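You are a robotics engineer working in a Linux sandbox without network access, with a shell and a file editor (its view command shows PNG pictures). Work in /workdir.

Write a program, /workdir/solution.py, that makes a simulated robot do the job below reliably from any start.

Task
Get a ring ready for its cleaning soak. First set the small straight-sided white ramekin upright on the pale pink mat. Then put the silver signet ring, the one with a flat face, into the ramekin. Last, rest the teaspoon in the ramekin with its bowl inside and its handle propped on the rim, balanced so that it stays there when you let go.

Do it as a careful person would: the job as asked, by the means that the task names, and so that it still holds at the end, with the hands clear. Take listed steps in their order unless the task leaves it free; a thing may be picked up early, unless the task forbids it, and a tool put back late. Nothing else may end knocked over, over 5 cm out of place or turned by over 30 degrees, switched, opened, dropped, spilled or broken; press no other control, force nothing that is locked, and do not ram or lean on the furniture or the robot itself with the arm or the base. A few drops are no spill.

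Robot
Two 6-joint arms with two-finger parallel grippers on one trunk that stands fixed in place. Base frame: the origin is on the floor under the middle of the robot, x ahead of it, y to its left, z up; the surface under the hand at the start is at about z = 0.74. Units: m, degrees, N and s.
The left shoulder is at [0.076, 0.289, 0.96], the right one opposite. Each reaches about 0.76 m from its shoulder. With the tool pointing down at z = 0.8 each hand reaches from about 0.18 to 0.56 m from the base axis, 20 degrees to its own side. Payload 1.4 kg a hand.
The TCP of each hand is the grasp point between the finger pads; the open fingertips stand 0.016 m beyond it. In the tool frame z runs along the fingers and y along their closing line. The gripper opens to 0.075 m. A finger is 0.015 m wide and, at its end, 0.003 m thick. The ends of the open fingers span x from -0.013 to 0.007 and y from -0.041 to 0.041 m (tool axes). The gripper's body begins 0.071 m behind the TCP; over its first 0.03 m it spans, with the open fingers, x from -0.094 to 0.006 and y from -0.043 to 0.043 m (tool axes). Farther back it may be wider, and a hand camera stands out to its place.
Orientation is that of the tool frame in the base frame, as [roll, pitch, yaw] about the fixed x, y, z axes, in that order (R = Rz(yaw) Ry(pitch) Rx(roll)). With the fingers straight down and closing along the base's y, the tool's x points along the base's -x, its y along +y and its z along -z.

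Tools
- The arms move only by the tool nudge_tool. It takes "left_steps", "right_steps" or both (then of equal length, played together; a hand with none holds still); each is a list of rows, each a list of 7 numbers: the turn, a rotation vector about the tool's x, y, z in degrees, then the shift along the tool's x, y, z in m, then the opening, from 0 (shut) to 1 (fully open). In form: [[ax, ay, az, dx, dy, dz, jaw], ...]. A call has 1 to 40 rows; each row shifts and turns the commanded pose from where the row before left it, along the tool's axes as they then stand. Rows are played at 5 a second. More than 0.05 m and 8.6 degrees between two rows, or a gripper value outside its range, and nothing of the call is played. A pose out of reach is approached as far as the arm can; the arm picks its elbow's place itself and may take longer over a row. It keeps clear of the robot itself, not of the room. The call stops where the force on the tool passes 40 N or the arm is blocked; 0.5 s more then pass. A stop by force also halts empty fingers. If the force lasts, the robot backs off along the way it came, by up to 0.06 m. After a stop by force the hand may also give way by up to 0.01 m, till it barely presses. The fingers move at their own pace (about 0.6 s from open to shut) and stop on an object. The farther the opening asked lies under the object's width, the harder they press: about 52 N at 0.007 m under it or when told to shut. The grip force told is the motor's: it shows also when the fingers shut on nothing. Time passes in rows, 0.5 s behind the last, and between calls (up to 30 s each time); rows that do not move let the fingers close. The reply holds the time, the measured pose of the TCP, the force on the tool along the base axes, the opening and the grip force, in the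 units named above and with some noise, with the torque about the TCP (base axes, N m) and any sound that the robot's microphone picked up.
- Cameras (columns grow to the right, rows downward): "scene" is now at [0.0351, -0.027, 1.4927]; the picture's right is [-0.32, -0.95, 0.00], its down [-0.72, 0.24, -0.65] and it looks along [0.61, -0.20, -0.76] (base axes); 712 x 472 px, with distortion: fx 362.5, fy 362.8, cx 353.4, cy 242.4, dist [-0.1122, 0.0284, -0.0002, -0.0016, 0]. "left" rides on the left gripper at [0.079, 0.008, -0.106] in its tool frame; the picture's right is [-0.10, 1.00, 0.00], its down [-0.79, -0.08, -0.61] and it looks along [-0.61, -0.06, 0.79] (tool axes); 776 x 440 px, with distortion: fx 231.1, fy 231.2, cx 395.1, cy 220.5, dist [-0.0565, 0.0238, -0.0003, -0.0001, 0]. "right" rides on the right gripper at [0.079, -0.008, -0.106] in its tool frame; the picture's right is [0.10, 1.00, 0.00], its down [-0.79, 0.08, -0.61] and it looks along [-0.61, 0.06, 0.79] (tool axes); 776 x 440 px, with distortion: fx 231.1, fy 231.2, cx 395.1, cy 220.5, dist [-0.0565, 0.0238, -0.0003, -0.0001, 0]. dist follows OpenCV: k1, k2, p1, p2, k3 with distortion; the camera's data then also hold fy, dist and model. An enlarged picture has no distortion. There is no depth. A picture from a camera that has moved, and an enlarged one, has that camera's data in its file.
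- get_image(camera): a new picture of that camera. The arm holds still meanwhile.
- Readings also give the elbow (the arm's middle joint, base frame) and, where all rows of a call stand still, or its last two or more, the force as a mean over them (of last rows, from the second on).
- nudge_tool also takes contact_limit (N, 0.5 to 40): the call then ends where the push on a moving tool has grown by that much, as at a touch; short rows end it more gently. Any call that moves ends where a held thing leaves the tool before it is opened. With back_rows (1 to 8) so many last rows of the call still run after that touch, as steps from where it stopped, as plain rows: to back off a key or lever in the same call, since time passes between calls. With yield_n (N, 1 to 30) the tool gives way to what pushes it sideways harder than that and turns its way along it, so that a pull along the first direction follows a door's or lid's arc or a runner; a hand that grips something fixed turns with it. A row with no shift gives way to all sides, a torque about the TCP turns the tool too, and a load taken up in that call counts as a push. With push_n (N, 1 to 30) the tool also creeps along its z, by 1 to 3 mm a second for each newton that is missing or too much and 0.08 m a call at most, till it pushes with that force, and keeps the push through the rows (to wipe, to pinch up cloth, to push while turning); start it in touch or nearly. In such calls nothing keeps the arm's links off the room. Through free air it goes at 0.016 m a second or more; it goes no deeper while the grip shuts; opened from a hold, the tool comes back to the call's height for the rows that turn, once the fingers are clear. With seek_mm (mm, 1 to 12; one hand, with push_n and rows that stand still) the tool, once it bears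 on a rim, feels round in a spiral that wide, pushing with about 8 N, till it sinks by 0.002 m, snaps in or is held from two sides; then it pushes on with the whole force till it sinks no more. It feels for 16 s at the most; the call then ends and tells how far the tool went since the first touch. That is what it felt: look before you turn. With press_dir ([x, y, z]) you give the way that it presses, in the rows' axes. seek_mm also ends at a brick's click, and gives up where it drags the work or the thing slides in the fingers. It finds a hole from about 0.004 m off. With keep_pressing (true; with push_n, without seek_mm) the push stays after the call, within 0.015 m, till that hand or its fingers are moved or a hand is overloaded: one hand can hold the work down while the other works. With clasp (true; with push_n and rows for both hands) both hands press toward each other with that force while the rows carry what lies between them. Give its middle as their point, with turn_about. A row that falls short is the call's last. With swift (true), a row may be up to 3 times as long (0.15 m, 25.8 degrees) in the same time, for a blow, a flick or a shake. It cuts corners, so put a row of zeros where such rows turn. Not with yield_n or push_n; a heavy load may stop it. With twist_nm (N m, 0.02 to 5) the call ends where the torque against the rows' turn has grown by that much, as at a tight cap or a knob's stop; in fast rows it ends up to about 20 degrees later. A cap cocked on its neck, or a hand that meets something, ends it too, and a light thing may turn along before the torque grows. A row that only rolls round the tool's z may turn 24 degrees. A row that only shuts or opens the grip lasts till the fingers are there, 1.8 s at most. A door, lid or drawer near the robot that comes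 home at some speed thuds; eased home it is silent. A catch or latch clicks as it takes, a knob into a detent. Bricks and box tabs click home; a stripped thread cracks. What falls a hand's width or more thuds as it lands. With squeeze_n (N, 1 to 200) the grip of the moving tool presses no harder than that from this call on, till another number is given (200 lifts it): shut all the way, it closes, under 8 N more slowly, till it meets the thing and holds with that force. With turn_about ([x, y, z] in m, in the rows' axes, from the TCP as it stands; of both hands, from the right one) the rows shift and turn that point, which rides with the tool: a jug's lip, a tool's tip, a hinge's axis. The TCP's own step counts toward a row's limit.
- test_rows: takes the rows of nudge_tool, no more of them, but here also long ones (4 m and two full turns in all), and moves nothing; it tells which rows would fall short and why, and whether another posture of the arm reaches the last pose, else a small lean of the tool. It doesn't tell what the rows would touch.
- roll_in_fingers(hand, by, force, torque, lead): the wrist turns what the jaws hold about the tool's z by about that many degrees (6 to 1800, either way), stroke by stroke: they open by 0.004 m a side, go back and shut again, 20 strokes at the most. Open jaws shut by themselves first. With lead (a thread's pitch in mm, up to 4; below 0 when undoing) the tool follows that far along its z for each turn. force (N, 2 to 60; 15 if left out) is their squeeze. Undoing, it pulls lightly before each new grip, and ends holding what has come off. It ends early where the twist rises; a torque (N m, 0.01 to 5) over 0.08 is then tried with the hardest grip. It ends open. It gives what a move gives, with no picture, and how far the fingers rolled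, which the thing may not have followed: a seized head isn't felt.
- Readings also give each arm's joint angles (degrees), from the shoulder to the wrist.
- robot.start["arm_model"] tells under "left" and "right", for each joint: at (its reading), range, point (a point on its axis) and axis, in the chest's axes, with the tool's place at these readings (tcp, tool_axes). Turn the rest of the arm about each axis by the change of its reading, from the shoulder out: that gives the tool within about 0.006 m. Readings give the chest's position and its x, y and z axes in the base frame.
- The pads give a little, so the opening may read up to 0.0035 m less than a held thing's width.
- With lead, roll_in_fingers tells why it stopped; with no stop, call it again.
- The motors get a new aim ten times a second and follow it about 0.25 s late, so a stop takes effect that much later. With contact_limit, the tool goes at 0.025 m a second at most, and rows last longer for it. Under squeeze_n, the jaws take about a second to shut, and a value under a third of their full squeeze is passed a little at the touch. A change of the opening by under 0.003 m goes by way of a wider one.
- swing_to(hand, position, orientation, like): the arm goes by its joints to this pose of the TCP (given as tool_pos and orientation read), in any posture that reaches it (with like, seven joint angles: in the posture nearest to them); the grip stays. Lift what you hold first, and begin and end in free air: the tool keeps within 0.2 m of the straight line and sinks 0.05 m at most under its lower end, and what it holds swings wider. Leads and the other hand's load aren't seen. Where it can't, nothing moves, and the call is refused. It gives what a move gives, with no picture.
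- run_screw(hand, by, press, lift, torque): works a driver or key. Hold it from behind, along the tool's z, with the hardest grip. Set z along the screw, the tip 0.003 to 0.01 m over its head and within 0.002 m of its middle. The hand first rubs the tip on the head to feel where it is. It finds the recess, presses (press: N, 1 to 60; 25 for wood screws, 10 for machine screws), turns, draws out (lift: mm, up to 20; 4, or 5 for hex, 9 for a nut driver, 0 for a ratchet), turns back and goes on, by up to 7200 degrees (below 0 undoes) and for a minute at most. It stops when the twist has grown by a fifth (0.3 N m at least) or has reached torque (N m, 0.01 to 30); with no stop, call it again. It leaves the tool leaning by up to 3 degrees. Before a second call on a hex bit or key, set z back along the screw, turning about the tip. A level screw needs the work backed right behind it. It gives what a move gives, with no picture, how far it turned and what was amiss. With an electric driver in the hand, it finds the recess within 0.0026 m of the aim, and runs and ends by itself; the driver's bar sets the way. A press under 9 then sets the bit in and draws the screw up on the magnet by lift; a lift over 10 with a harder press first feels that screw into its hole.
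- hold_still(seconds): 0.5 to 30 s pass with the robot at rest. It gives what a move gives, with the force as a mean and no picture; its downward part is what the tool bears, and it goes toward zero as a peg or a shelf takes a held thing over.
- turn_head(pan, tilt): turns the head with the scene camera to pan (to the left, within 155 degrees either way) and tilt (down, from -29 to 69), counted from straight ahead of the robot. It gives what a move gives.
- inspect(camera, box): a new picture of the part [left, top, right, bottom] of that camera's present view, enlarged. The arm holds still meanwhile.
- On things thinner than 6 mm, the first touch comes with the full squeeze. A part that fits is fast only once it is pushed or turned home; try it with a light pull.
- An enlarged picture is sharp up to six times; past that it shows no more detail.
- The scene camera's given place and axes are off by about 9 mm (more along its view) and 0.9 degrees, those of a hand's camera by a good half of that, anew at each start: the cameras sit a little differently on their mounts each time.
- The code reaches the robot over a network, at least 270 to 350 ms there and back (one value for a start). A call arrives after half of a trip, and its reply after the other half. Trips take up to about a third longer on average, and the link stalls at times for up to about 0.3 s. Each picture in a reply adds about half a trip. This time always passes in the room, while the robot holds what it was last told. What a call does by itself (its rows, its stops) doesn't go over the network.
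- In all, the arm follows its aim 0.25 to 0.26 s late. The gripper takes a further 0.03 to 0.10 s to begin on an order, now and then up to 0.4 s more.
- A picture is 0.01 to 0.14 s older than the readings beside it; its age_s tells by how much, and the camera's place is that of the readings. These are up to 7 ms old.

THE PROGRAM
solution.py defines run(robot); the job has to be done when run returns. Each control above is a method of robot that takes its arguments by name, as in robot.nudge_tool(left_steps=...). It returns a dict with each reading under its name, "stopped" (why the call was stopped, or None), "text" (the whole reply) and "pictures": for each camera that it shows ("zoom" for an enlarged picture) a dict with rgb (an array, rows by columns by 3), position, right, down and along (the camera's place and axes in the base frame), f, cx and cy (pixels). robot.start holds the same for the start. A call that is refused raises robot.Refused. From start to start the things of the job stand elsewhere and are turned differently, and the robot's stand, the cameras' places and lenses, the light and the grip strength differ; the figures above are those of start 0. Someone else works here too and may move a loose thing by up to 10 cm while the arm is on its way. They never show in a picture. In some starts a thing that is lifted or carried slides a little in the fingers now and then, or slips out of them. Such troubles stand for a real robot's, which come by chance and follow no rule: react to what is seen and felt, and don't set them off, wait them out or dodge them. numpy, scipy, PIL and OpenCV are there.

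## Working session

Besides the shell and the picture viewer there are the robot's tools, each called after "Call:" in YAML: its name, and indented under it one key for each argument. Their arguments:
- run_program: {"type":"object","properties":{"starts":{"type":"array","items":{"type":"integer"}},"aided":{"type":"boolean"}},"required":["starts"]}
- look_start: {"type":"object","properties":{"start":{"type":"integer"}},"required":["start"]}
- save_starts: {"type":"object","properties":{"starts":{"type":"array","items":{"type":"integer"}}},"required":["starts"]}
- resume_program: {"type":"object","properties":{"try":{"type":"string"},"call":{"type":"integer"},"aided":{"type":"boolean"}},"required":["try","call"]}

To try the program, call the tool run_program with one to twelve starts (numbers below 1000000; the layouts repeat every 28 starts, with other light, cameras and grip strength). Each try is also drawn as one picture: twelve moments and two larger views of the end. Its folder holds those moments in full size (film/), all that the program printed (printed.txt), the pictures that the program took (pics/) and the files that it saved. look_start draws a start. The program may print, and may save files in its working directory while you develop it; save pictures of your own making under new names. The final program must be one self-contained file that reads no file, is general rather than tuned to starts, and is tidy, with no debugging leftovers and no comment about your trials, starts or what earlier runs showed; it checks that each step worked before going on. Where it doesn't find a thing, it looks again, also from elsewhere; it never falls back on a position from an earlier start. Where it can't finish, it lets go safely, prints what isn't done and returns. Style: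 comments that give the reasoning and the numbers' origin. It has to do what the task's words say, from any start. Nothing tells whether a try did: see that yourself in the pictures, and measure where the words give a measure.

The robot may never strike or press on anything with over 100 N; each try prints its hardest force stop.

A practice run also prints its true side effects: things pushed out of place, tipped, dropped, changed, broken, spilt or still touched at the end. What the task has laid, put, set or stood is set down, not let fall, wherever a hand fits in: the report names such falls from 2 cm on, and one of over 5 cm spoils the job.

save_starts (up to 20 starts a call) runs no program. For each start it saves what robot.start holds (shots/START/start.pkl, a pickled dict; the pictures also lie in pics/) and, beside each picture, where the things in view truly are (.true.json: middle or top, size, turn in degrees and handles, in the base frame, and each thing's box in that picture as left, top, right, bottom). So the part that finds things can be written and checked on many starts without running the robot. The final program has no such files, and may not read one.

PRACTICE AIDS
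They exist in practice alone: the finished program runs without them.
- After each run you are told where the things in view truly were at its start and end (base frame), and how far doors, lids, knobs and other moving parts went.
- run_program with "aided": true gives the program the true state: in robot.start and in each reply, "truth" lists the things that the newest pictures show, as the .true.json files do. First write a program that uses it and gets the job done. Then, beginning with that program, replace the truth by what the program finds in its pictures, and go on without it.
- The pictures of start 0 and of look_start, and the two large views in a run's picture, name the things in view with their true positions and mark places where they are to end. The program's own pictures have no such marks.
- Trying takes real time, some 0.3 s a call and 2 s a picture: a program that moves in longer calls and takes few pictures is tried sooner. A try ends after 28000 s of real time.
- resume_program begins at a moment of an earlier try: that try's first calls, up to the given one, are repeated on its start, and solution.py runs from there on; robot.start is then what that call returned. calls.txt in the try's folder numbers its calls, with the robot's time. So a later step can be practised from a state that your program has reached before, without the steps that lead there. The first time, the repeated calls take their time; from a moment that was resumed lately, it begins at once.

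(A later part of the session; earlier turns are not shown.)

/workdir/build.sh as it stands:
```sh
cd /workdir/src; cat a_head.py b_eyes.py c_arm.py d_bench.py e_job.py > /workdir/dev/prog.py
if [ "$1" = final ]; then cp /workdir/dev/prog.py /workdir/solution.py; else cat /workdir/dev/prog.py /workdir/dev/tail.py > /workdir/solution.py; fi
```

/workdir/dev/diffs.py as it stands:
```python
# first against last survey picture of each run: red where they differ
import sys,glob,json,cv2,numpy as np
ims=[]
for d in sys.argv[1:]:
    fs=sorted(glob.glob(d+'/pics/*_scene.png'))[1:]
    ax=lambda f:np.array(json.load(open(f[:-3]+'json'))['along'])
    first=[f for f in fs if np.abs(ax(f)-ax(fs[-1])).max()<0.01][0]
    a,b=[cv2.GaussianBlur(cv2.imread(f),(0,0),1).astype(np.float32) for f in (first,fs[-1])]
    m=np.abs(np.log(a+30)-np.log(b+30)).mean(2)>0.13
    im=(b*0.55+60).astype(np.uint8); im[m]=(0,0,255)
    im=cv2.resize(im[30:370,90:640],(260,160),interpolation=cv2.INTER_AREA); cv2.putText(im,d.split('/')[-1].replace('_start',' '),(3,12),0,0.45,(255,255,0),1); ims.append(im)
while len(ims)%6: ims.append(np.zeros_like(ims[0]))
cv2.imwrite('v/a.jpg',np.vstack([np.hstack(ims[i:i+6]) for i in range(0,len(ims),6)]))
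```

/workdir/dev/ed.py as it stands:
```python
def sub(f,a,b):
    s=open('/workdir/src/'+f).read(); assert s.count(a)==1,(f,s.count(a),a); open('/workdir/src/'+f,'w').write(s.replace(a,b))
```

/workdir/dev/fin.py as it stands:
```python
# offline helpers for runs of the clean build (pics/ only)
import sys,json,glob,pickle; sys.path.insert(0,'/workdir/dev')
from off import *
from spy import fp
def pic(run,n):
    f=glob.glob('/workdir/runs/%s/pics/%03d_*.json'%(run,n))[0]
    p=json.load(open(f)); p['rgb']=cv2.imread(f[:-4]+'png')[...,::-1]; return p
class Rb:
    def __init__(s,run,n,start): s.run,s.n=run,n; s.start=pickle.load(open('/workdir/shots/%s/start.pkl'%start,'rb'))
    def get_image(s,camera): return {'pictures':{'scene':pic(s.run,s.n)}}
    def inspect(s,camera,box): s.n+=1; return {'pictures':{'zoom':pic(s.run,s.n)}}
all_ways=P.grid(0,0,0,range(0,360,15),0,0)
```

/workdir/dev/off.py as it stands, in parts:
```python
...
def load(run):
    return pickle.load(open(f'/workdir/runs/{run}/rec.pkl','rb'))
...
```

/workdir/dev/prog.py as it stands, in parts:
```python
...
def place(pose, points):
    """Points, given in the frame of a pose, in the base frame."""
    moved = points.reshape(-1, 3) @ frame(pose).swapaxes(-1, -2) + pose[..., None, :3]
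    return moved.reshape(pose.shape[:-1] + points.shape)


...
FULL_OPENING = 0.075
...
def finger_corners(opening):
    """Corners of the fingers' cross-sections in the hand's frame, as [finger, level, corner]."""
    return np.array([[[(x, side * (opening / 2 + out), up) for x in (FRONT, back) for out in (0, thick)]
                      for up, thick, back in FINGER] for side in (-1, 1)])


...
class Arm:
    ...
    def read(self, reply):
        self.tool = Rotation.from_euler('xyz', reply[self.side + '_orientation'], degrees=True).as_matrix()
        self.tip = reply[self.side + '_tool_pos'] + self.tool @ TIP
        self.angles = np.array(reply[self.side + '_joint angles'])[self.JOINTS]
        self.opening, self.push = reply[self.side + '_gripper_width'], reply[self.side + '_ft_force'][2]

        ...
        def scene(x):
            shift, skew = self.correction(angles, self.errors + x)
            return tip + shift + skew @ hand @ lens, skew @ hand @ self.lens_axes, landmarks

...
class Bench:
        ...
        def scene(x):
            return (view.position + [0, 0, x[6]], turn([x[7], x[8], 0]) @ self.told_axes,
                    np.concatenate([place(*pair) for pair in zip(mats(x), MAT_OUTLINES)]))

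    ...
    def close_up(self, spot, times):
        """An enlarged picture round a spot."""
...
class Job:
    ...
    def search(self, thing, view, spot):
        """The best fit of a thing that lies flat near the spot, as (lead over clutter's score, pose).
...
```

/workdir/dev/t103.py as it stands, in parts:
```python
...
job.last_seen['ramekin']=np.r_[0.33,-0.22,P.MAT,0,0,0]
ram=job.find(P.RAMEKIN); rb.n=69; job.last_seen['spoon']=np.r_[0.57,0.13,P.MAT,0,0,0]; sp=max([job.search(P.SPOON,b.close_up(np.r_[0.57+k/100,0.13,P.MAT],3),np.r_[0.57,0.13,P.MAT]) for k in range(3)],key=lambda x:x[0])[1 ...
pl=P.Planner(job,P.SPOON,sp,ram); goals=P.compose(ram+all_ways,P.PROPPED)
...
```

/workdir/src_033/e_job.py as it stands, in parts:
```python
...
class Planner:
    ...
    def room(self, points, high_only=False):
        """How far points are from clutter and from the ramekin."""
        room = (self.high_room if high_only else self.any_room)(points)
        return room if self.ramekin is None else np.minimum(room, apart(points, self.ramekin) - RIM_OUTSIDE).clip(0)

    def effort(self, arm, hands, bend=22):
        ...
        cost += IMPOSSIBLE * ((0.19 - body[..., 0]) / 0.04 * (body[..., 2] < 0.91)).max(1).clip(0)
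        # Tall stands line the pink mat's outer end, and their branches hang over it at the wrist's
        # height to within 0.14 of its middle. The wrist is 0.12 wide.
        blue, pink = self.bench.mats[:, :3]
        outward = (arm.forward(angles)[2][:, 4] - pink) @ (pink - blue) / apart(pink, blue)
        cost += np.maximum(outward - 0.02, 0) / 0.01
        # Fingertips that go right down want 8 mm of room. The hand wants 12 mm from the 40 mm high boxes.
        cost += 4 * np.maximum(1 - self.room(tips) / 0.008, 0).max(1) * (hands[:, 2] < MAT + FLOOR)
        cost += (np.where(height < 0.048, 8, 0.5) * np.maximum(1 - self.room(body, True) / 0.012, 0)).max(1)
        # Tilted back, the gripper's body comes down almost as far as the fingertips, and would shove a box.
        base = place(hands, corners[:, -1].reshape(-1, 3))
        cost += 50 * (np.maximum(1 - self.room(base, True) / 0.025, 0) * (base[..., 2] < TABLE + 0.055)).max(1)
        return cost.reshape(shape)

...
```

View /workdir/v/b.jpg

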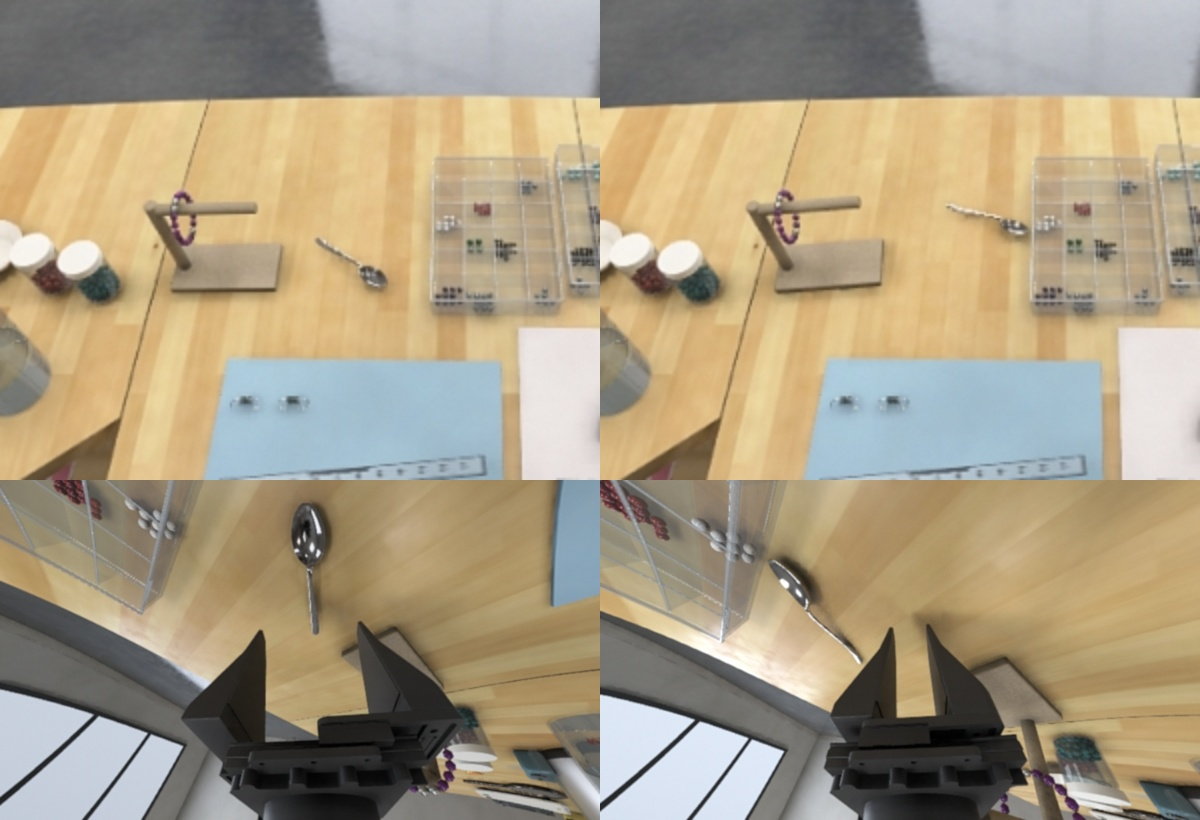

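```bash
cd /workdir && python3 - <<'E'
import sys; sys.path.insert(0,'dev')
from ed import sub
s=open('dev/t103.py').read()
s=s.replace("rb.n=69; job.last_seen['spoon']=np.r_[0.57,0.13,P.MAT,0,0,0]; sp=max([job.search(P.SPOON,b.close_up(np.r_[0.57+k/100,0.13,P.MAT],3),np.r_[0.57,0.13,P.MAT]) for k in range(3)],key=lambda x:x[0])[1];","rb.n=73; sp=job.search(P.SPOON,b.close_up(np.r_[0.57,0.13,P.MAT],3),np.r_[0.57,0.13,P.MAT])[1];")
open('dev/t103.py','w').write(s)
E
python3 dev/t103.py
```

```text
(334.5 -213.8 744.0 | 0 0 0) (556.2 123.9 740.0 | 52 0 0) (306.7 131.6 744.0 | 89 0 0)
A left (50.0 0.0 2.1 | 0 10 -12) (329.5 -113.8 744.0 | 0 0 0)
(587.3 163.0 742.1 | 52 10 -12) [0.8209]
[[0.57  0.15  0.828]
 [0.593 0.131 0.834]
 [0.629 0.23  0.845]
 [0.652 0.211 0.851]
 [0.551 0.165 0.822]
 [0.528 0.184 0.816]
 [0.61  0.246 0.839]
 [0.587 0.264 0.833]]
bar [0.576 0.39  0.875]
bar [0.57  0.256 0.875]
base [0.578 0.398 0.748]
base [0.534 0.256 0.748]
```

View /workdir/v/a.jpg

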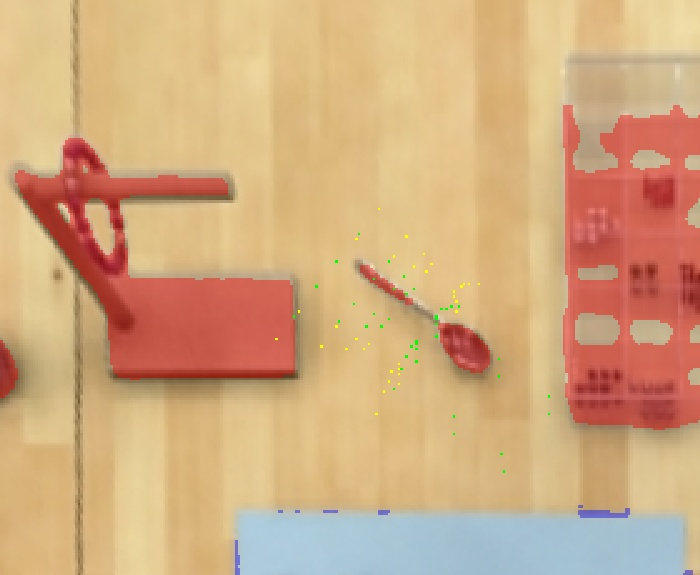

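```bash
cd /workdir && bash build.sh && python3 dev/replan.py "spoon ring ramekin" runs/026_* runs/025_* > /tmp/base.txt 2>&1; wc -l /tmp/base.txt; grep -c was /tmp/base.txt; grep was /tmp/base.txt | cut -c1-130 | head -50; python3 - <<'E'
import json,glob,numpy as np
for s in range(28):
    f=glob.glob('/workdir/shots/%d/pics/*scene.true.json'%s)
    if not f: continue
    t=json.load(open(f[0])); t=t if isinstance(t,list) else t.get('things',t)
    if s==0: print([x['name'] for x in t]); print(t[0])
E
```

```text
65 /tmp/base.txt
41
start56  rame D right 0 -33 14 | -0 20 0 441 -279 744 | 60 0 0    was right  0 -33 14 | -0 20 0  441 -280 744 | 30 0 0
start56  ring D right 2 2 2 | 45 25 0 442 -280 752 | 315 0 0      was right  3 2 2 | 30 25 0  442 -280 752 | 330 0 0
start57  ring A left 0 -0 0 | -15 5 0 391 37 744 | 0 0 0          was left  0 -0 0 | -15 5 0  411 37 744 | 0 0 0
start61  spoo A left 50 0 3 | 180 10 30 441 -40 744 | 100 0 0     was left  50 0 3 | 180 15 30  441 -20 744 | 100 0 0
start62  ring A left -1 5 2 | -75 -35 0 253 241 744 | 0 0 0       was left  -1 5 2 | -75 -35 0  273 281 744 | 60 0 0
start65  ring D right 0 1 1 | 90 10 0 390 -230 752 | 285 0 0      was right  0 3 2 | 90 20 0  390 -230 752 | 285 0 0
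start65  spoo A left 50 0 3 | 0 30 0 384 -129 744 | 340 0 0       was left  50 0 3 | 0 30 0  384 -129 744 | 0 0 0
start71  spoo A left 50 0 2 | 0 25 0 399 68 744 | 300 0 0         was left  50 0 2 | 0 20 0  399 68 744 | 300 0 0
start73  rame D right 8 -31 14 | 15 20 0 395 -273 744 | 45 0 0    was right  8 -31 14 | 15 20 0  395 -273 744 | 285 0 0
start73  ring D right 1 1 1 | 45 10 0 390 -270 752 | 315 0 0      was right  0 0 0 | 15 5 0  390 -270 752 | 345 0 0
start73  spoo A left 50 0 4 | 0 40 -12 405 89 744 | 300 0 0       was left  50 0 4 | 0 40 -6  385 89 744 | 320 0 0
start76  ring D right 1 1 1 | 45 15 0 377 -177 752 | 330 0 0      was right  2 2 2 | 45 20 0  377 -177 752 | 330 0 0
start76  spoo A left 50 0 2 | 0 20 0 352 -77 744 | 0 0 0          was left  50 0 2 | 0 25 0  352 -77 744 | 0 0 0
start77  rame D right 16 -28 14 | 30 20 0 448 -231 744 | 0 0 0    was right  16 -28 14 | 30 20 0  448 -232 744 | 0 0 0
start77  ring D right 2 2 2 | 45 20 0 439 -235 752 | 330 0 0      was right  2 1 2 | 30 20 0  439 -235 752 | 345 0 0
start77  spoo A left 50 0 3 | 0 15 18 433 44 744 | 300 0 0        was left  50 0 2 | 0 10 18  433 44 744 | 300 0 0
start80  rame D right 8 -31 14 | 15 20 0 385 -185 744 | 15 0 0    was right  8 -31 14 | 15 20 0  385 -186 744 | 15 0 0
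start80  ring D right 1 2 2 | 60 20 0 384 -187 752 | 315 0 0      was right  2 2 2 | 45 25 0  384 -187 752 | 330 0 0
start80  spoo A left 50 0 2 | 0 20 0 379 -87 744 | 0 0 0          was left  50 0 1 | 0 15 0  379 -87 744 | 0 0 0
start82  rame D right 16 -28 14 | 30 20 0 385 -180 744 | 345 0 0  was right  16 -28 14 | 30 20 0  385 -179 744 | 345 0 0
start82  ring D right 3 2 2 | 30 25 0 383 -181 752 | 345 0 0      was right  2 2 2 | 45 25 0  383 -181 752 | 345 0 0
start82  spoo A left 50 0 4 | 180 35 -12 438 -1 744 | 120 0 0     was left  50 0 4 | 180 30 -12  438 -1 744 | 120 0 0
start90  ring A left -1 4 2 | -75 -30 0 279 237 744 | 0 0 0       was left  0 3 2 | 90 20 0  399 77 752 | 240 0 0
start90  spoo D left 64 0 -0 | 0 0 0 396 73 756 | 45 19 0         was left  64 0 -0 | 0 0 0  394 75 756 | 15 19 0
start16  rame D right 16 -28 14 | 30 20 0 356 -212 744 | 345 0 0  was right  16 -28 14 | 30 20 0  356 -211 744 | 330 0 0
start25  rame D right 8 -31 14 | 15 20 0 403 -174 744 | 15 0 0    was right  8 -31 14 | 15 20 0  403 -175 744 | 15 0 0
start25  spoo A left 50 0 2 | 0 10 -12 397 -77 744 | 0 0 0        was left  50 0 1 | 0 10 -6  397 -77 744 | 0 0 0
start28  rame D right 8 -31 14 | 15 20 0 447 -274 744 | 15 0 0    was right  8 -31 14 | 15 20 0  448 -274 744 | 45 0 0
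start28  ring A left 0 -0 0 | -30 5 0 446 8 744 | 0 0 0           was right  3 2 2 | 30 25 0  446 -271 752 | 330 0 0
start30  rame D right 8 -31 14 | 15 20 0 394 -221 744 | 15 0 0    was right  8 -31 14 | 15 12 0  394 -221 744 | 0 0 0
start30  ring D right 1 1 1 | 45 15 0 397 -222 752 | 330 0 0      was right  2 2 2 | 45 20 0  397 -222 752 | 330 0 0
start33  spoo A left 50 0 3 | 180 15 30 436 -53 744 | 100 0 0     was left  50 0 3 | 180 15 30  436 -33 744 | 100 0 0
start34  rame D right 33 -0 14 | 90 20 0 385 83 744 | 315 0 0     was right  33 -0 14 | 90 20 0  385 82 744 | 315 0 0
start34  ring A left -1 5 2 | -75 -35 0 247 242 744 | 0 0 0       was left  -5 0 2 | -0 -35 0  267 262 744 | 300 0 0
start35  rame D right 0 -33 14 | -0 20 0 423 -247 744 | 0 0 0     was right  0 -33 14 | -0 20 0  422 -257 744 | 0 0 0
start35  spoo A left 50 0 3 | 180 35 6 400 -39 744 | 100 0 0      was left  50 0 3 | 180 30 6  400 -39 744 | 100 0 0
start45  rame D right 8 -31 14 | 15 20 0 380 -285 744 | 300 0 0   was right  8 -31 14 | 15 20 0  380 -285 744 | 15 0 0
start45  ring D right 0 0 0 | 45 5 0 382 -286 752 | 315 0 0       was right  0 0 0 | -0 5 0  382 -286 752 | 0 0 0
start51  ring D right 2 0 1 | 15 15 0 446 -274 752 | 345 0 0      was right  3 0 2 | 15 20 0  446 -274 752 | 345 0 0
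start51  spoo A left 50 0 1 | 180 10 6 440 -55 744 | 100 0 0      was left  50 0 1 | 180 10 6  440 -35 744 | 100 0 0
start54  spoo A left 50 0 4 | 180 40 -6 443 -7 744 | 120 0 0      was left  50 0 4 | 180 30 -12  443 -7 744 | 120 0 0
['bead dish', 'pink bead mat', 'silver signet ring', 'bead spoon', 'long ruler', 'blue bead mat', 'short ruler', 'spring bead stopper', 'spring bead stopper', 'silver loop earring', 'silver disc earring', 'wire script pendant', 'purple bracelet', 'beaded tassel earring', 'branch earring stand', 'bracelet arm']
{'name': 'bead dish', 'centre': [0.469, -0.054, 0.761], 'size': [0.075, 0.073, 0.035], 'yaw': 84.0, 'tilt': 0, 'foot_top_z': [0.744, 0.779], 'box': [289, 298, 322, 333]}
```

```bash
cd /workdir && python3 - <<'E'
import sys; sys.path.insert(0,'dev')
from ed import sub
sub('e_job.py',"""        cost += (np.where(height < 0.048, 8, 0.5) * np.maximum(1 - self.room(body, True) / 0.012, 0)).max(1)
""","""        cost += (np.where(height < 0.048, 8, 0.5) * np.maximum(1 - self.room(body, True) / 0.012, 0)).max(1)
        # The bracelet stand has a bar above its foot, at the height of the wide open fingers' roots.
        roots = place(hands, finger_corners(FULL_OPENING)[:, -1].reshape(-1, 3))
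        cost += 2 * np.maximum(1 - self.room(roots, True) / 0.025, 0).max(1)
""")
E
bash build.sh; python3 dev/t103.py | head -3; python3 dev/replan.py "spoon ring ramekin" runs/026_* runs/025_* > /tmp/new.txt 2>&1; paste -d'\n' <(cut -c1-66 /tmp/base.txt) <(cut -c1-66 /tmp/new.txt) | awk 'NR%2{a=$0;next} {split(a,x,"|"); split($0,y,"|"); split(x[2],p," "); split(y[2],q," "); if (x[1]!=y[1] || p[1]!=q[1]|| p[2]!=q[2]|| p[3]!=q[3]) print a " -> " substr($0,15)}'
```

```text
(334.5 -213.8 744.0 | 0 0 0) (556.2 123.9 740.0 | 52 0 0) (306.7 131.6 744.0 | 89 0 0)
A left (50.0 0.0 2.5 | 0 25 0) (329.5 86.2 744.0 | 300 0 0)
(587.3 163.0 742.5 | 52 25 0) [2.1944]
start56  spoo A left 50 0 3 | 0 40 0 437 19 744 | 300 0 0         -> A left 50 0 4 | 0 40 6 437 19 744 | 300 0 0         
start57  spoo A left 50 0 1 | 180 15 0 286 37 744 | 100 0 0       -> A left 50 0 2 | 180 15 -12 446 37 744 | 140 0 0     
start61  ring D right 2 2 2 | 45 20 0 446 -260 752 | 315 0 0      -> D right 2 2 2 | 45 25 0 446 -260 752 | 315 0 0      
start65  rame D right 0 -33 14 | -0 20 0 389 -228 744 | 15 0 0    -> D right 16 -28 14 | 30 20 0 389 -228 744 | 345 0 0  
start65  ring D right 0 1 1 | 90 10 0 390 -230 752 | 285 0 0       -> D right 0 2 1 | 90 15 0 390 -230 752 | 285 0 0      
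start65  spoo A left 50 0 3 | 0 30 0 384 -129 744 | 340 0 0        -> A left 50 0 4 | 0 25 -18 384 70 744 | 300 0 0       
start71  rame D right 8 -31 14 | 15 20 0 400 -229 744 | 15 0 0    -> D right -31 8 14 | 75 20 0 400 -229 744 | 345 0 0   
start71  spoo A left 50 0 2 | 0 25 0 399 68 744 | 300 0 0          -> A left 50 0 3 | 0 40 0 399 88 744 | 300 0 0         
start73  spoo A left 50 0 4 | 0 40 -12 405 89 744 | 300 0 0        -> A left 50 0 4 | 0 40 -6 385 89 744 | 300 0 0        
start76  ring D right 1 1 1 | 45 15 0 377 -177 752 | 330 0 0       -> D right 2 2 2 | 45 20 0 377 -177 752 | 330 0 0     
start76  spoo A left 50 0 2 | 0 20 0 352 -77 744 | 0 0 0           -> A left 50 0 2 | 0 15 6 372 102 744 | 300 0 0        
start80  spoo A left 50 0 2 | 0 20 0 379 -87 744 | 0 0 0           -> A left 50 0 1 | 0 15 0 379 93 744 | 300 0 0         
start82  spoo A left 50 0 4 | 180 35 -12 438 -1 744 | 120 0 0      -> A left 66 0 4 | 180 40 -6 438 -1 744 | 120 0 0      
start90  spoo D left 64 0 -0 | 0 0 0 396 73 756 | 45 19 0          -> D left 64 0 0 | 0 -5 0 396 73 756 | 45 19 0         
start16  ring D right 1 2 2 | 60 20 0 358 -212 752 | 315 0 0      -> D right 2 3 2 | 60 25 0 358 -212 752 | 315 0 0      
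start16  spoo A left 50 0 3 | 0 25 -12 314 -112 744 | 0 0 0       -> A left 50 0 3 | 0 30 -6 334 107 744 | 300 0 0       
start25  spoo A left 50 0 2 | 0 10 -12 397 -77 744 | 0 0 0         -> A left 50 0 1 | 180 10 6 457 22 744 | 140 0 0       
start28  spoo A left 50 0 3 | 0 40 0 441 48 744 | 300 0 0         -> A left 50 0 4 | 0 40 6 441 48 744 | 300 0 0         
start30  rame D right 8 -31 14 | 15 20 0 394 -221 744 | 15 0 0     -> D right 16 -28 14 | 30 20 0 394 -221 744 | 0 0 0    
start30  spoo A left 50 0 3 | 0 10 -24 373 -122 744 | 0 0 0       -> A left 50 0 3 | 180 10 30 433 -2 744 | 120 0 0      
start51  ring D right 2 0 1 | 15 15 0 446 -274 752 | 345 0 0       -> D right 4 1 2 | 15 25 0 446 -274 752 | 345 0 0      
start51  spoo A left 50 0 1 | 180 10 6 440 -55 744 | 100 0 0       -> A left 50 0 2 | 180 10 18 440 -55 744 | 100 0 0     
start54  spoo A left 50 0 4 | 180 40 -6 443 -7 744 | 120 0 0       -> A left 66 0 3 | 180 40 0 443 -7 744 | 120 0 0       
```

```bash
cd /workdir && python3 - <<'E'
import json,glob,numpy as np,collections
acc=collections.defaultdict(list)
for s in range(28):
    T={}
    for f in glob.glob('/workdir/shots/%d/pics/*.true.json'%s):
        t=json.load(open(f)); t=t if isinstance(t,list) else t.get('things',t)
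        for x in t: T[(x['name'],tuple(x['centre']))]=x
    g=lambda n:[np.array(k[1]) for k in T if k[0]==n]
    if not g('blue bead mat') or not g('pink bead mat'): continue
    b,p=g('blue bead mat')[0],g('pink bead mat')[0]; u=(b-p)[:2]/np.linalg.norm((b-p)[:2]); v=np.array([u[1],-u[0]])
    for k,x in T.items(): acc[k[0]].append([(np.array(k[1])-b)[:2]@u,(np.array(k[1])-b)[:2]@v,k[1][2]+x['size'][2]/2])
for n,a in acc.items():
    a=np.array(a)
    if a[:,2].max()>0.77 and np.abs(a[:,:2]).max()<0.75 or 'spoon' in n: print(n.ljust(26),len(a),'along',a[:,0].min().round(2),a[:,0].max().round(2),'away',a[:,1].min().round(2),a[:,1].max().round(2),'top',a[:,2].max().round(3))
E
```

```text
Traceback (most recent call last):
  File "<stdin>", line 11, in <module>
KeyError: 'size'
```

```bash
cd /workdir && python3 - <<'E'
import json,glob,numpy as np,collections
acc=collections.defaultdict(list)
for s in range(28):
    T={}
    for f in glob.glob('/workdir/shots/%d/pics/*.true.json'%s):
        t=json.load(open(f)); t=t if isinstance(t,list) else t.get('things',t)
        for x in t:
            c=x.get('centre') or x.get('top')
            if c: T[(x['name'],tuple(c))]=x
    g=lambda n:[np.array(k[1]) for k in T if k[0]==n]
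    if not g('blue bead mat') or not g('pink bead mat'): continue
    b,p=g('blue bead mat')[0],g('pink bead mat')[0]; u=(b-p)[:2]/np.linalg.norm((b-p)[:2]); v=np.array([u[1],-u[0]])
    for k,x in T.items(): acc[k[0]].append([(np.array(k[1])-b)[:2]@u,(np.array(k[1])-b)[:2]@v,k[1][2]+x.get('size',[0,0,0])[2]/2])
for n,a in acc.items():
    a=np.array(a)
    if a[:,2].max()>0.77 and np.abs(a[:,:2]).min(0).max()<0.55 or 'spoon' in n: print(n.ljust(26),len(a),'along',a[:,0].min().round(2),a[:,0].max().round(2),'away',a[:,1].min().round(2),a[:,1].max().round(2),'top',a[:,2].max().round(3))
E
```

```text
bead dish                  28 along -0.15 -0.04 away -0.05 0.09 top 0.78
bead spoon                 28 along -0.05 0.14 away 0.18 0.34 top 0.754
silver loop earring        20 along -0.53 -0.53 away 0.0 0.03 top 1.14
purple bracelet            23 along 0.2 0.2 away 0.29 0.29 top 0.889
bracelet arm               11 along 0.18 0.18 away 0.29 0.29 top 0.88
measuring jug              2 along 0.46 0.46 away 0.14 0.14 top 0.885
teal jar cap               2 along 0.36 0.36 away 0.27 0.27 top 0.814
far bead box lid           12 along -0.2 -0.2 away 0.31 0.31 top 0.778
far bead box               6 along -0.2 -0.2 away 0.31 0.31 top 0.776
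teal bead jar              1 along 0.36 0.36 away 0.27 0.27 top 0.812
near bead box lid          3 along -0.39 -0.39 away 0.32 0.32 top 0.778
```

```bash
cd /workdir && python3 - <<'E'
import sys; sys.path.insert(0,'dev')
from ed import sub
sub('e_job.py',"""        # The bracelet stand has a bar above its foot, at the height of the wide open fingers' roots.
        roots = place(hands, finger_corners(FULL_OPENING)[:, -1].reshape(-1, 3))
        cost += 2 * np.maximum(1 - self.room(roots, True) / 0.025, 0).max(1)
""","""        # What stands behind the blue mat's outer half is no box but the bracelet stand. Its bar is
        # 0.13 above its foot, where the roots of the wide open fingers pass on their way down.
        roots = place(hands, finger_corners(FULL_OPENING)[:, -1].reshape(-1, 3))
        cost += 3 * (np.maximum(1 - self.high_room(roots) / 0.025, 0) * ((roots - blue) @ (blue - pink) > 0)).max(1)
""")
E
awk 'length > 120' src/*.py; bash build.sh; python3 dev/t103.py | head -3; python3 dev/replan.py "spoon ring ramekin" runs/026_* runs/025_* > /tmp/new.txt 2>&1; paste -d'\n' <(cut -c1-66 /tmp/base.txt) <(cut -c1-66 /tmp/new.txt) | awk 'NR%2{a=$0;next} {split(a,x,"|"); split($0,y,"|"); split(x[2],p," "); split(y[2],q," "); if (x[1]!=y[1] || p[1]!=q[1]|| p[2]!=q[2]|| p[3]!=q[3]) print a " -> " substr($0,15)}'
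```

```text
(334.5 -213.8 744.0 | 0 0 0) (556.2 123.9 740.0 | 52 0 0) (306.7 131.6 744.0 | 89 0 0)
A left (50.0 0.0 2.5 | 0 25 0) (329.5 -113.8 744.0 | 0 0 0)
(587.3 163.0 742.5 | 52 25 0) [2.3944]
start56  spoo A left 50 0 3 | 0 40 0 437 19 744 | 300 0 0         -> A left 50 0 4 | 0 40 6 437 19 744 | 300 0 0         
start73  spoo A left 50 0 4 | 0 40 -12 405 89 744 | 300 0 0        -> A left 50 0 4 | 0 40 -6 405 89 744 | 300 0 0        
start76  spoo A left 50 0 2 | 0 20 0 352 -77 744 | 0 0 0           -> A left 66 0 2 | 0 20 6 352 -77 744 | 0 0 0          
start82  spoo A left 50 0 4 | 180 35 -12 438 -1 744 | 120 0 0      -> A left 66 0 4 | 180 40 -6 438 -1 744 | 120 0 0      
start25  spoo A left 50 0 2 | 0 10 -12 397 -77 744 | 0 0 0         -> A left 50 0 2 | 0 15 -6 397 -77 744 | 0 0 0         
start28  spoo A left 50 0 3 | 0 40 0 441 48 744 | 300 0 0         -> A left 50 0 4 | 0 40 6 441 48 744 | 300 0 0         
start30  spoo A left 50 0 3 | 0 10 -24 373 -122 744 | 0 0 0       -> A left 50 0 2 | 180 5 24 433 -2 744 | 120 0 0       
start45  spoo A left 50 0 4 | 0 40 -6 397 -6 744 | 300 0 0        -> A left 50 0 3 | 0 40 0 397 -6 744 | 300 0 0         
start51  spoo A left 50 0 1 | 180 10 6 440 -55 744 | 100 0 0       -> A left 50 0 2 | 180 10 18 440 -55 744 | 100 0 0     
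start54  spoo A left 50 0 4 | 180 40 -6 443 -7 744 | 120 0 0       -> A left 82 0 3 | 180 40 0 443 -7 744 | 120 0 0       
```

```bash
cd /workdir && sed -i 's|cost += 3 \* (np.maximum(1 - self.high_room(roots) / 0.025, 0)|cost += 2 * (np.maximum(1 - self.high_room(roots) / 0.012, 0)|' src/e_job.py && bash build.sh; python3 dev/t103.py | head -3; python3 dev/replan.py "spoon" runs/026_* runs/025_* > /tmp/new.txt 2>&1; paste -d'\n' <(grep spoo /tmp/base.txt| cut -c1-66) <(cut -c1-66 /tmp/new.txt) | awk 'NR%2{a=$0;next} {split(a,x,"|"); split($0,y,"|"); split(x[2],p," "); split(y[2],q," "); if (x[1]!=y[1] || p[1]!=q[1]|| p[2]!=q[2]|| p[3]!=q[3]) print a " -> " substr($0,15)}'
```

```text
(334.5 -213.8 744.0 | 0 0 0) (556.2 123.9 740.0 | 52 0 0) (306.7 131.6 744.0 | 89 0 0)
A left (50.0 0.0 3.0 | 0 25 -6) (329.5 -113.8 744.0 | 0 0 0)
(587.3 163.0 743.0 | 52 25 -6) [0.9543]
start73  spoo A left 50 0 4 | 0 40 -12 405 89 744 | 300 0 0        -> A left 50 0 4 | 0 40 -6 405 89 744 | 300 0 0        
start76  spoo A left 50 0 2 | 0 20 0 352 -77 744 | 0 0 0           -> A left 50 0 2 | 0 20 6 352 -77 744 | 0 0 0          
start82  spoo A left 50 0 4 | 180 35 -12 438 -1 744 | 120 0 0      -> A left 50 0 4 | 180 40 -6 438 -1 744 | 120 0 0      
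start30  spoo A left 50 0 3 | 0 10 -24 373 -122 744 | 0 0 0       -> A left 50 0 3 | 0 15 -24 373 -122 744 | 0 0 0       
start51  spoo A left 50 0 1 | 180 10 6 440 -55 744 | 100 0 0       -> A left 50 0 2 | 180 10 12 440 -55 744 | 100 0 0     
```

```bash
cd /workdir && bash build.sh final && awk 'length > 120' solution.py | wc -l && cp -r src src_034 && python3 -m pyflakes solution.py
```

```text
0
python3.13: No module named pyflakes
```

Call:
run_program:
  starts: [103,131,159]
  aided: true

```text
start 103: the program ran to its end; ended at 180 s after 102 calls; force stops 0; side effects: none; picture: runs/034_start103/film.png
truly, at the start (base frame, m): bead dish middle [0.355, -0.014, 0.761], turned -103.0 degrees; pink bead mat middle [0.338, -0.248, 0.742], turned 88.0 degrees; silver signet ring middle [0.407, 0.143, 0.748], turned 84.0 degrees; bead spoon middle [0.589, 0.145, 0.747], turned -130.0 degrees; long ruler middle [0.27, 0.118, 0.745], turned 95.0 degrees; blue bead mat middle [0.308, 0.118, 0.742], turned 89.0 degrees; spring bead stopper middle [0.367, 0.2, 0.749], turned 90.0 degrees; spring bead stopper middle [0.367, 0.26, 0.749], turned 90.0 degrees; short ruler middle [0.25, -0.236, 0.745], turned 88.0 degrees; purple bracelet middle [0.58, 0.345, 0.852], turned 90.0 degrees; bracelet arm middle [0.58, 0.32, 0.81], turned 90.0 degrees; far bead box lid middle [0.629, -0.06, 0.778], turned to -0.0 degrees (shut 0.0, open 115.0); silver link middle [0.552, -0.456, 1.078], turned to -0.1 degrees (shut 0.0, open 75.0); far bead box middle [0.629, -0.059, 0.758], turned 90.0 degrees; silver link middle [0.523, -0.484, 1.075], turned to 0.0 degrees (shut 0.0, open 75.0); beaded tassel earring middle [0.291, -0.511, 0.832],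 turned 90.0 degrees
truly, at the end (base frame, m): bead dish middle [0.335, -0.228, 0.761], turned -42.0 degrees; pink bead mat middle [0.338, -0.248, 0.742], turned 89.0 degrees; silver signet ring middle [0.335, -0.23, 0.756], turned 79.0 degrees; bead spoon middle [0.37, -0.219, 0.778], turned -166.0 degrees; short ruler middle [0.25, -0.235, 0.745], turned 88.0 degrees; spring bead stopper middle [0.367, 0.26, 0.749], turned 90.0 degrees; measuring jug middle [0.41, 0.59, 0.812], turned 30.0 degrees; spring bead stopper middle [0.367, 0.2, 0.749], turned 90.0 degrees; long ruler middle [0.27, 0.118, 0.745], turned 95.0 degrees; silver loop earring middle [0.353, -0.407, 1.122], turned 90.0 degrees; blue bead mat middle [0.308, 0.118, 0.742], turned 89.0 degrees; silver disc earring middle [0.319, -0.459, 1.134], turned 90.0 degrees; wire script pendant middle [0.316, -0.481, 1.108], turned 90.0 degrees; branch earring stand middle [0.282, -0.487, 0.966], turned 90.0 degrees; beaded tassel earring middle [0.291, -0.511, 0.832], turned 90.0 degrees
truly, parts that move: far bead box lid turns from 0 (shut) to 115 (open) degrees: -0 at the start, -0 to -0 on the way, -0 at the end; silver link turns from 0 (shut) to 75 (open) degrees: -0.1 at the start, -0.1 to -0.1 on the way, -0.1 at the end; silver link turns from 0 (shut) to 75 (open) degrees: 0 at the start, 0 to 0 on the way, 0 at the end
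Done: the ramekin is on the pink mat, with the ring in it and the spoon propped on its rim.

start 131: the program ran to its end; ended at 212 s after 127 calls; force stops 0; side effects: none; picture: runs/034_start131/film.png
truly, at the start (base frame, m): bead dish middle [0.355, -0.014, 0.761], turned -103.0 degrees; pink bead mat middle [0.338, -0.248, 0.742], turned 88.0 degrees; silver signet ring middle [0.407, 0.143, 0.748], turned 84.0 degrees; bead spoon middle [0.589, 0.145, 0.747], turned -130.0 degrees; blue bead mat middle [0.308, 0.118, 0.742], turned 89.0 degrees; long ruler middle [0.27, 0.118, 0.745], turned 95.0 degrees; spring bead stopper middle [0.367, 0.2, 0.749], turned 90.0 degrees; short ruler middle [0.25, -0.236, 0.745], turned 88.0 degrees; spring bead stopper middle [0.367, 0.26, 0.749], turned 90.0 degrees; silver link middle [0.552, -0.456, 1.078], turned to -0.1 degrees (shut 0.0, open 75.0); far bead box lid middle [0.629, -0.06, 0.778], turned to -0.0 degrees (shut 0.0, open 115.0); silver link middle [0.523, -0.484, 1.075], turned to 0.0 degrees (shut 0.0, open 75.0); beaded tassel earring middle [0.291, -0.511, 0.832], turned 90.0 degrees; purple bracelet middle [0.58, 0.345, 0.852], turned 90.0 degrees; near bead box lid middle [0.657, -0.248, 0.778], turned to -0.0 degrees (shut 0.0, open 115.0); branch earring stand middle [0.282, -0.487, 0.966], turned 90.0 degrees
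truly, at the end (base frame, m): bead dish middle [0.337, -0.228, 0.761], turned -86.0 degrees; pink bead mat middle [0.338, -0.248, 0.742], turned 89.0 degrees; silver signet ring middle [0.339, -0.23, 0.756], turned 33.0 degrees; bead spoon middle [0.373, -0.219, 0.778], turned -165.0 degrees; short ruler middle [0.25, -0.235, 0.745], turned 88.0 degrees; spring bead stopper middle [0.367, 0.26, 0.749], turned 90.0 degrees; measuring jug middle [0.41, 0.59, 0.812], turned 30.0 degrees; silver loop earring middle [0.353, -0.407, 1.122], turned 90.0 degrees; spring bead stopper middle [0.367, 0.2, 0.749], turned 90.0 degrees; long ruler middle [0.27, 0.118, 0.745], turned 95.0 degrees; silver disc earring middle [0.319, -0.459, 1.134], turned 90.0 degrees; blue bead mat middle [0.308, 0.118, 0.742], turned 89.0 degrees; wire script pendant middle [0.316, -0.481, 1.108], turned 90.0 degrees; beaded tassel earring middle [0.291, -0.511, 0.832], turned 90.0 degrees; branch earring stand middle [0.282, -0.487, 0.966], turned 90.0 degrees
truly, parts that move: silver link turns from 0 (shut) to 75 (open) degrees: -0.1 at the start, -0.1 to -0.1 on the way, -0.1 at the end; far bead box lid turns from 0 (shut) to 115 (open) degrees: -0 at the start, -0 to -0 on the way, -0 at the end; silver link turns from 0 (shut) to 75 (open) degrees: 0 at the start, 0 to 0 on the way, 0 at the end; near bead box lid turns from 0 (shut) to 115 (open) degrees: -0 at the start, -0 to -0 on the way, -0 at the end
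Looking again, as the ring is not in the fingers.
Done: the ramekin is on the pink mat, with the ring in it and the spoon propped on its rim.

start 159: the program ran to its end; ended at 208 s after 120 calls; force stops 0; side effects: none; picture: runs/034_start159/film.png
truly, at the start (base frame, m): bead dish middle [0.355, -0.014, 0.761], turned -103.0 degrees; pink bead mat middle [0.338, -0.248, 0.742], turned 88.0 degrees; silver signet ring middle [0.407, 0.143, 0.748], turned 84.0 degrees; bead spoon middle [0.589, 0.145, 0.747], turned -130.0 degrees; short ruler middle [0.25, -0.236, 0.745], turned 88.0 degrees; long ruler middle [0.27, 0.118, 0.745], turned 95.0 degrees; blue bead mat middle [0.308, 0.118, 0.742], turned 89.0 degrees; spring bead stopper middle [0.367, 0.2, 0.749], turned 90.0 degrees; spring bead stopper middle [0.367, 0.26, 0.749], turned 90.0 degrees; purple bracelet middle [0.58, 0.345, 0.852], turned 90.0 degrees; far bead box lid middle [0.629, -0.06, 0.778], turned to -0.0 degrees (shut 0.0, open 115.0); far bead box middle [0.629, -0.059, 0.758], turned 90.0 degrees; bracelet arm middle [0.58, 0.32, 0.81], turned 90.0 degrees; near bead box lid middle [0.657, -0.248, 0.778], turned to -0.0 degrees (shut 0.0, open 115.0); beaded tassel earring middle [0.291, -0.511, 0.832], turned 90.0 degrees; near bead box middle [0.657, -0.248, 0.758], turned 90.0 degrees
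truly, at the end (base frame, m): bead dish middle [0.331, -0.227, 0.761], turned -90.0 degrees; pink bead mat middle [0.338, -0.248, 0.742], turned 89.0 degrees; silver signet ring middle [0.328, -0.232, 0.756], turned 97.0 degrees; bead spoon middle [0.369, -0.216, 0.779], turned -164.0 degrees; short ruler middle [0.25, -0.235, 0.745], turned 88.0 degrees; spring bead stopper middle [0.367, 0.26, 0.749], turned 90.0 degrees; measuring jug middle [0.41, 0.59, 0.812], turned 30.0 degrees; silver loop earring middle [0.353, -0.407, 1.122], turned 90.0 degrees; spring bead stopper middle [0.367, 0.2, 0.749], turned 90.0 degrees; long ruler middle [0.27, 0.118, 0.745], turned 95.0 degrees; silver disc earring middle [0.319, -0.459, 1.134], turned 90.0 degrees; blue bead mat middle [0.308, 0.118, 0.742], turned 89.0 degrees; wire script pendant middle [0.316, -0.481, 1.108], turned 90.0 degrees; beaded tassel earring middle [0.291, -0.511, 0.832], turned 90.0 degrees; branch earring stand middle [0.282, -0.487, 0.966], turned 90.0 degrees
truly, parts that move: far bead box lid turns from 0 (shut) to 115 (open) degrees: -0 at the start, -0 to -0 on the way, -0 at the end; near bead box lid turns from 0 (shut) to 115 (open) degrees: -0 at the start, -0 to -0 on the way, -0 at the end; silver link turns from 0 (shut) to 75 (open) degrees: -0.1 at the start, -0.1 to -0.1 on the way, -0.1 at the end; silver link turns from 0 (shut) to 75 (open) degrees: -0.1 at the start, -0.1 to -0.1 on the way, -0.1 at the end; silver link turns from 0 (shut) to 75 (open) degrees: 0 at the start, 0 to 0 on the way, 0 at the end
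Looking again, as the right arm stopped (stopped in row 10 (right hand): the held thing left the tool; the commanded pose is now the measured one).
Done: the ramekin is on the pink mat, with the ring in it and the spoon propped on its rim.
```

```bash
cd /workdir && python3 dev/diffs.py runs/034_* && ls runs/034_start131/pics | grep png | tr '\n' ' '; python3 - <<'E'
import cv2,numpy as np,glob
r='/workdir/runs/034_start131/pics/'
fs=[f for f in sorted(glob.glob(r+'*right.png'))][4:9]
print(fs)
ims=[cv2.resize(cv2.imread(f)[60:330,220:560],(312,248)) for f in fs]
a=cv2.imread('/workdir/v/a.jpg')[:, :780]; a=cv2.resize(a,(1560,320))
cv2.imwrite('/workdir/v/b.jpg',np.vstack([a,np.hstack(ims)]))
E
```

```text
000_left.png 000_right.png 000_scene.png 005_scene.png 006_zoom.png 010_right.png 014_right.png 019_right.png 034_scene.png 035_zoom.png 036_zoom.png 037_zoom.png 041_right.png 045_right.png 059_scene.png 060_zoom.png 061_zoom.png 062_zoom.png 066_right.png 070_right.png 079_right.png 091_scene.png 092_zoom.png 093_zoom.png 094_zoom.png 095_zoom.png 096_zoom.png 097_zoom.png 102_left.png 105_left.png 113_left.png 123_scene.png 124_zoom.png 125_zoom.png 126_zoom.png 130_right.png 133_right.png 144_right.png 151_scene.png 152_zoom.png 153_zoom.png ['/workdir/runs/034_start131/pics/041_right.png', '/workdir/runs/034_start131/pics/045_right.png', '/workdir/runs/034_start131/pics/066_right.png', '/workdir/runs/034_start131/pics/070_right.png', '/workdir/runs/034_start131/pics/079_right.png']
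```

View /workdir/v/b.jpg

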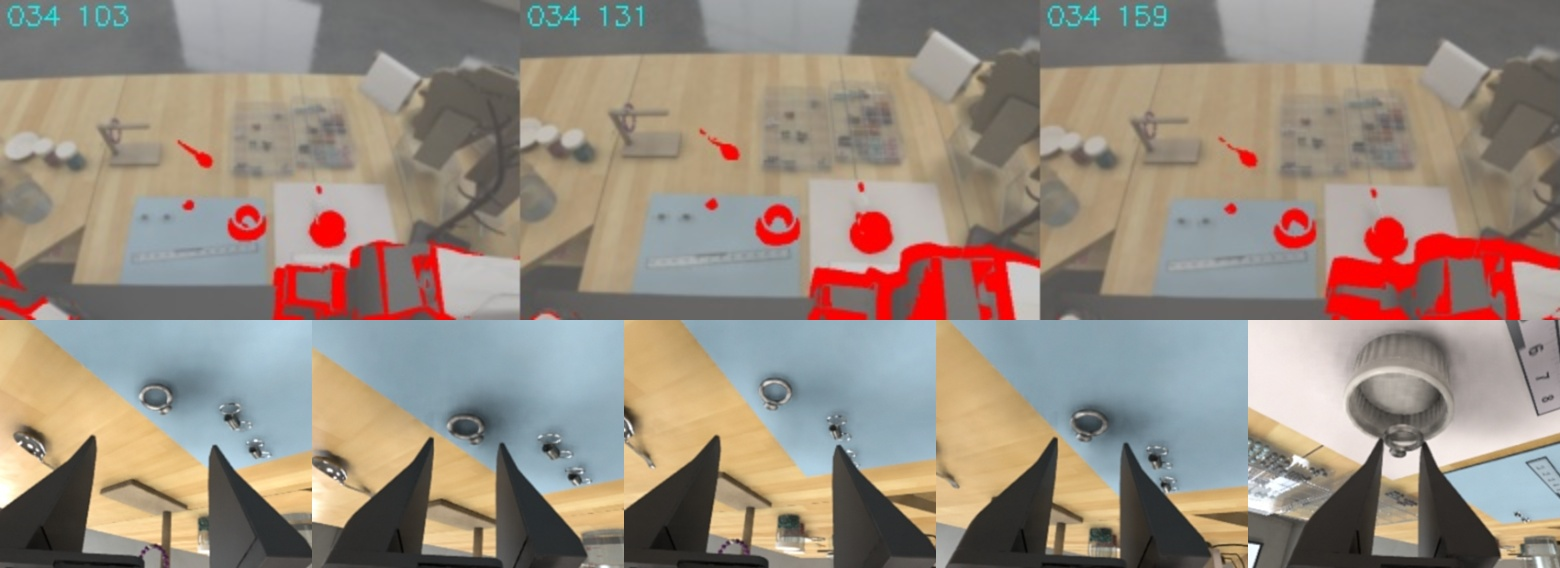

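```bash
cd /workdir && sed -n 36,62p runs/034_start131/calls.txt | cut -c1-100 | tr '\n' ';'; echo; cat dev/ringstat.py; cat dev/lg.sh; bash dev/lg.sh 032_start127 'TRANSFER|ROUTE|fingers|grip' 30 | cut -c1-200 | head -24
```

```text
36 61.3 s get_image;37 62.7 s nudge_tool;38 63.8 s nudge_tool;39 64.8 s nudge_tool;40 65.8 s nudge_tool;41 66.9 s nudge_tool;42 69.5 s nudge_tool;43 70.8 s nudge_tool;44 73.0 s nudge_tool;45 75.3 s nudge_tool;46 78.1 s nudge_tool;47 78.5 s get_image;48 79.8 s inspect;49 80.5 s inspect;50 82.1 s inspect;51 85.5 s nudge_tool;52 88.1 s nudge_tool;53 88.4 s get_image;54 91.6 s nudge_tool;55 93.0 s nudge_tool;56 93.4 s get_image;57 94.8 s nudge_tool;58 95.8 s nudge_tool;59 96.9 s nudge_tool;60 97.9 s nudge_tool;61 99.9 s nudge_tool;62 105.6 s nudge_tool;
import sys,re,collections
S=collections.defaultdict(list)
for run in sys.argv[1:]:
    try: L=open(run+'/out.txt').read()
    except: continue
    for blk in L.split('TRANSFER ')[1:]:
        if not blk.startswith('ring'): continue
        blk=blk.split('BENCH')[0]
        m=[x for x in re.findall(r"ROUTE ring \('(\w+)', 'hold', '\(.*?\| (\S+) (\S+) ",blk)]
        if not m: continue
        tilt=int(m[-1][2]); sb=re.search(r'SETBACK in (\w+) (.*)',blk)
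        o='ok' if not sb else 'moved' if 'not where' in sb[2] else 'miss' if sb[1]=='pick_up' else 'slip'
        if o!='moved': S[tilt].append(o if o=='ok' else o+':'+run.split('/')[-1].replace('_start','/'))
for t in sorted(S): print(t,S[t].count('ok'),[x for x in S[t] if x!='ok'])
# usage: lg.sh run from-regex count
grep -v "  pic \|anywhere\|fit spoon2 0.[0-2]" /workdir/runs/$1/out.txt | cut -c1-135 | awk "/$2/{f=1} f" | head -$3
    9 c5 TRANSFER ramekin (430.0 -22.8 744.0 | 0 0 0)
    9 c5   ROUTE ramekin ('right', 'hold', '(0.0 -33.0 14.0 | -0 20 0)', 'goal', '(383.2 -234.2 744.0 | 30 0 0)')
   16 c6   move right (358.8 -103.8 919.3 | 0 10 -0) err (-1.8 -2.2 -0.7 | 0 -0 -0) F [-0.8, -0.2, -0.1] w 0.0744
   18 c7   move right (429.5 -55.4 829.0 | -0 20 0) err (-0.5 0.4 -0.0 | -0 0 0) F [-2.9, -2.5, 0.7] w 0.0744
   18 c8   locate right 163 shift [-2.  -8.5  1.5] skew [-1.7 -1.  -0.9]
   18 c8   fit ramekin 0.62 (431.3 -21.1 744.0 | 0 0 0)
   20 c9   grip 0.03 -> 0.03 (429.0 -56.3 828.3 | -0 20 -0)
   22 c10   move right (430.4 -55.0 793.4 | -0 20 -0) err (-0.8 -1.0 -0.6 | -0 -0 -0) F [2.1, 2.9, 0.0] w 0.03
   22 c11   fit ramekin 0.61 (430.5 -21.1 744.0 | 0 0 0)
   25 c12   move right (430.4 -54.5 757.0 | -0 20 -0) err (-0.1 -0.4 -1.0 | -0 -0 -0) F [0.5, -0.5, 1.6] w 0.03
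   26 c13       TRUE ramekin (0.433, -0.014, 0.762) 19.0 0
   26 c13   grip 0 -> 0.0068 (430.4 -54.9 755.6 | -0 20 -0)
   26 c13   PATH bend 0.0 z 52 52 52 52 52 52 53 53 53 53 53 53 54 54 54
   31 c14       TRUE ramekin (0.385, -0.227, 0.802) 48.0 1
   31 c14   move right (396.5 -264.7 795.0 | 30 19 0) err (-3.2 -1.9 -3.0 | -0 -1 0) F [1.7, 0.7, -2.0] w 0.0067
   31 c15   locate right 209 shift [-6.4 -8.   1.8] skew [-2.1 -0.1 -0.8]
   34 c16       TRUE ramekin (0.386, -0.227, 0.77) 48.0 1
   34 c16   move right (396.8 -263.2 764.0 | 30 19 0) err (-2.9 -0.4 -3.0 | 0 -1 0) F [-1.5, 0.0, 1.7] w 0.0067
   35 c17       TRUE ramekin (0.384, -0.227, 0.767) 48.0 1
   36 c18       TRUE ramekin (0.391, -0.227, 0.767) 48.0 1
   36 c18   settled err (1.4 0.1 3.1 | 0 -1 0)
   37 c19       TRUE ramekin (0.39, -0.227, 0.765) 48.0 1
   38 c20       TRUE ramekin (0.39, -0.227, 0.762) 48.0 1
   39 c21   touched (400.7 -262.8 756.2 | 30 19 0) err (1.0 -0.0 -1.8 | -0 -1 0) F [-2.7, 0.1, 3.6]
```

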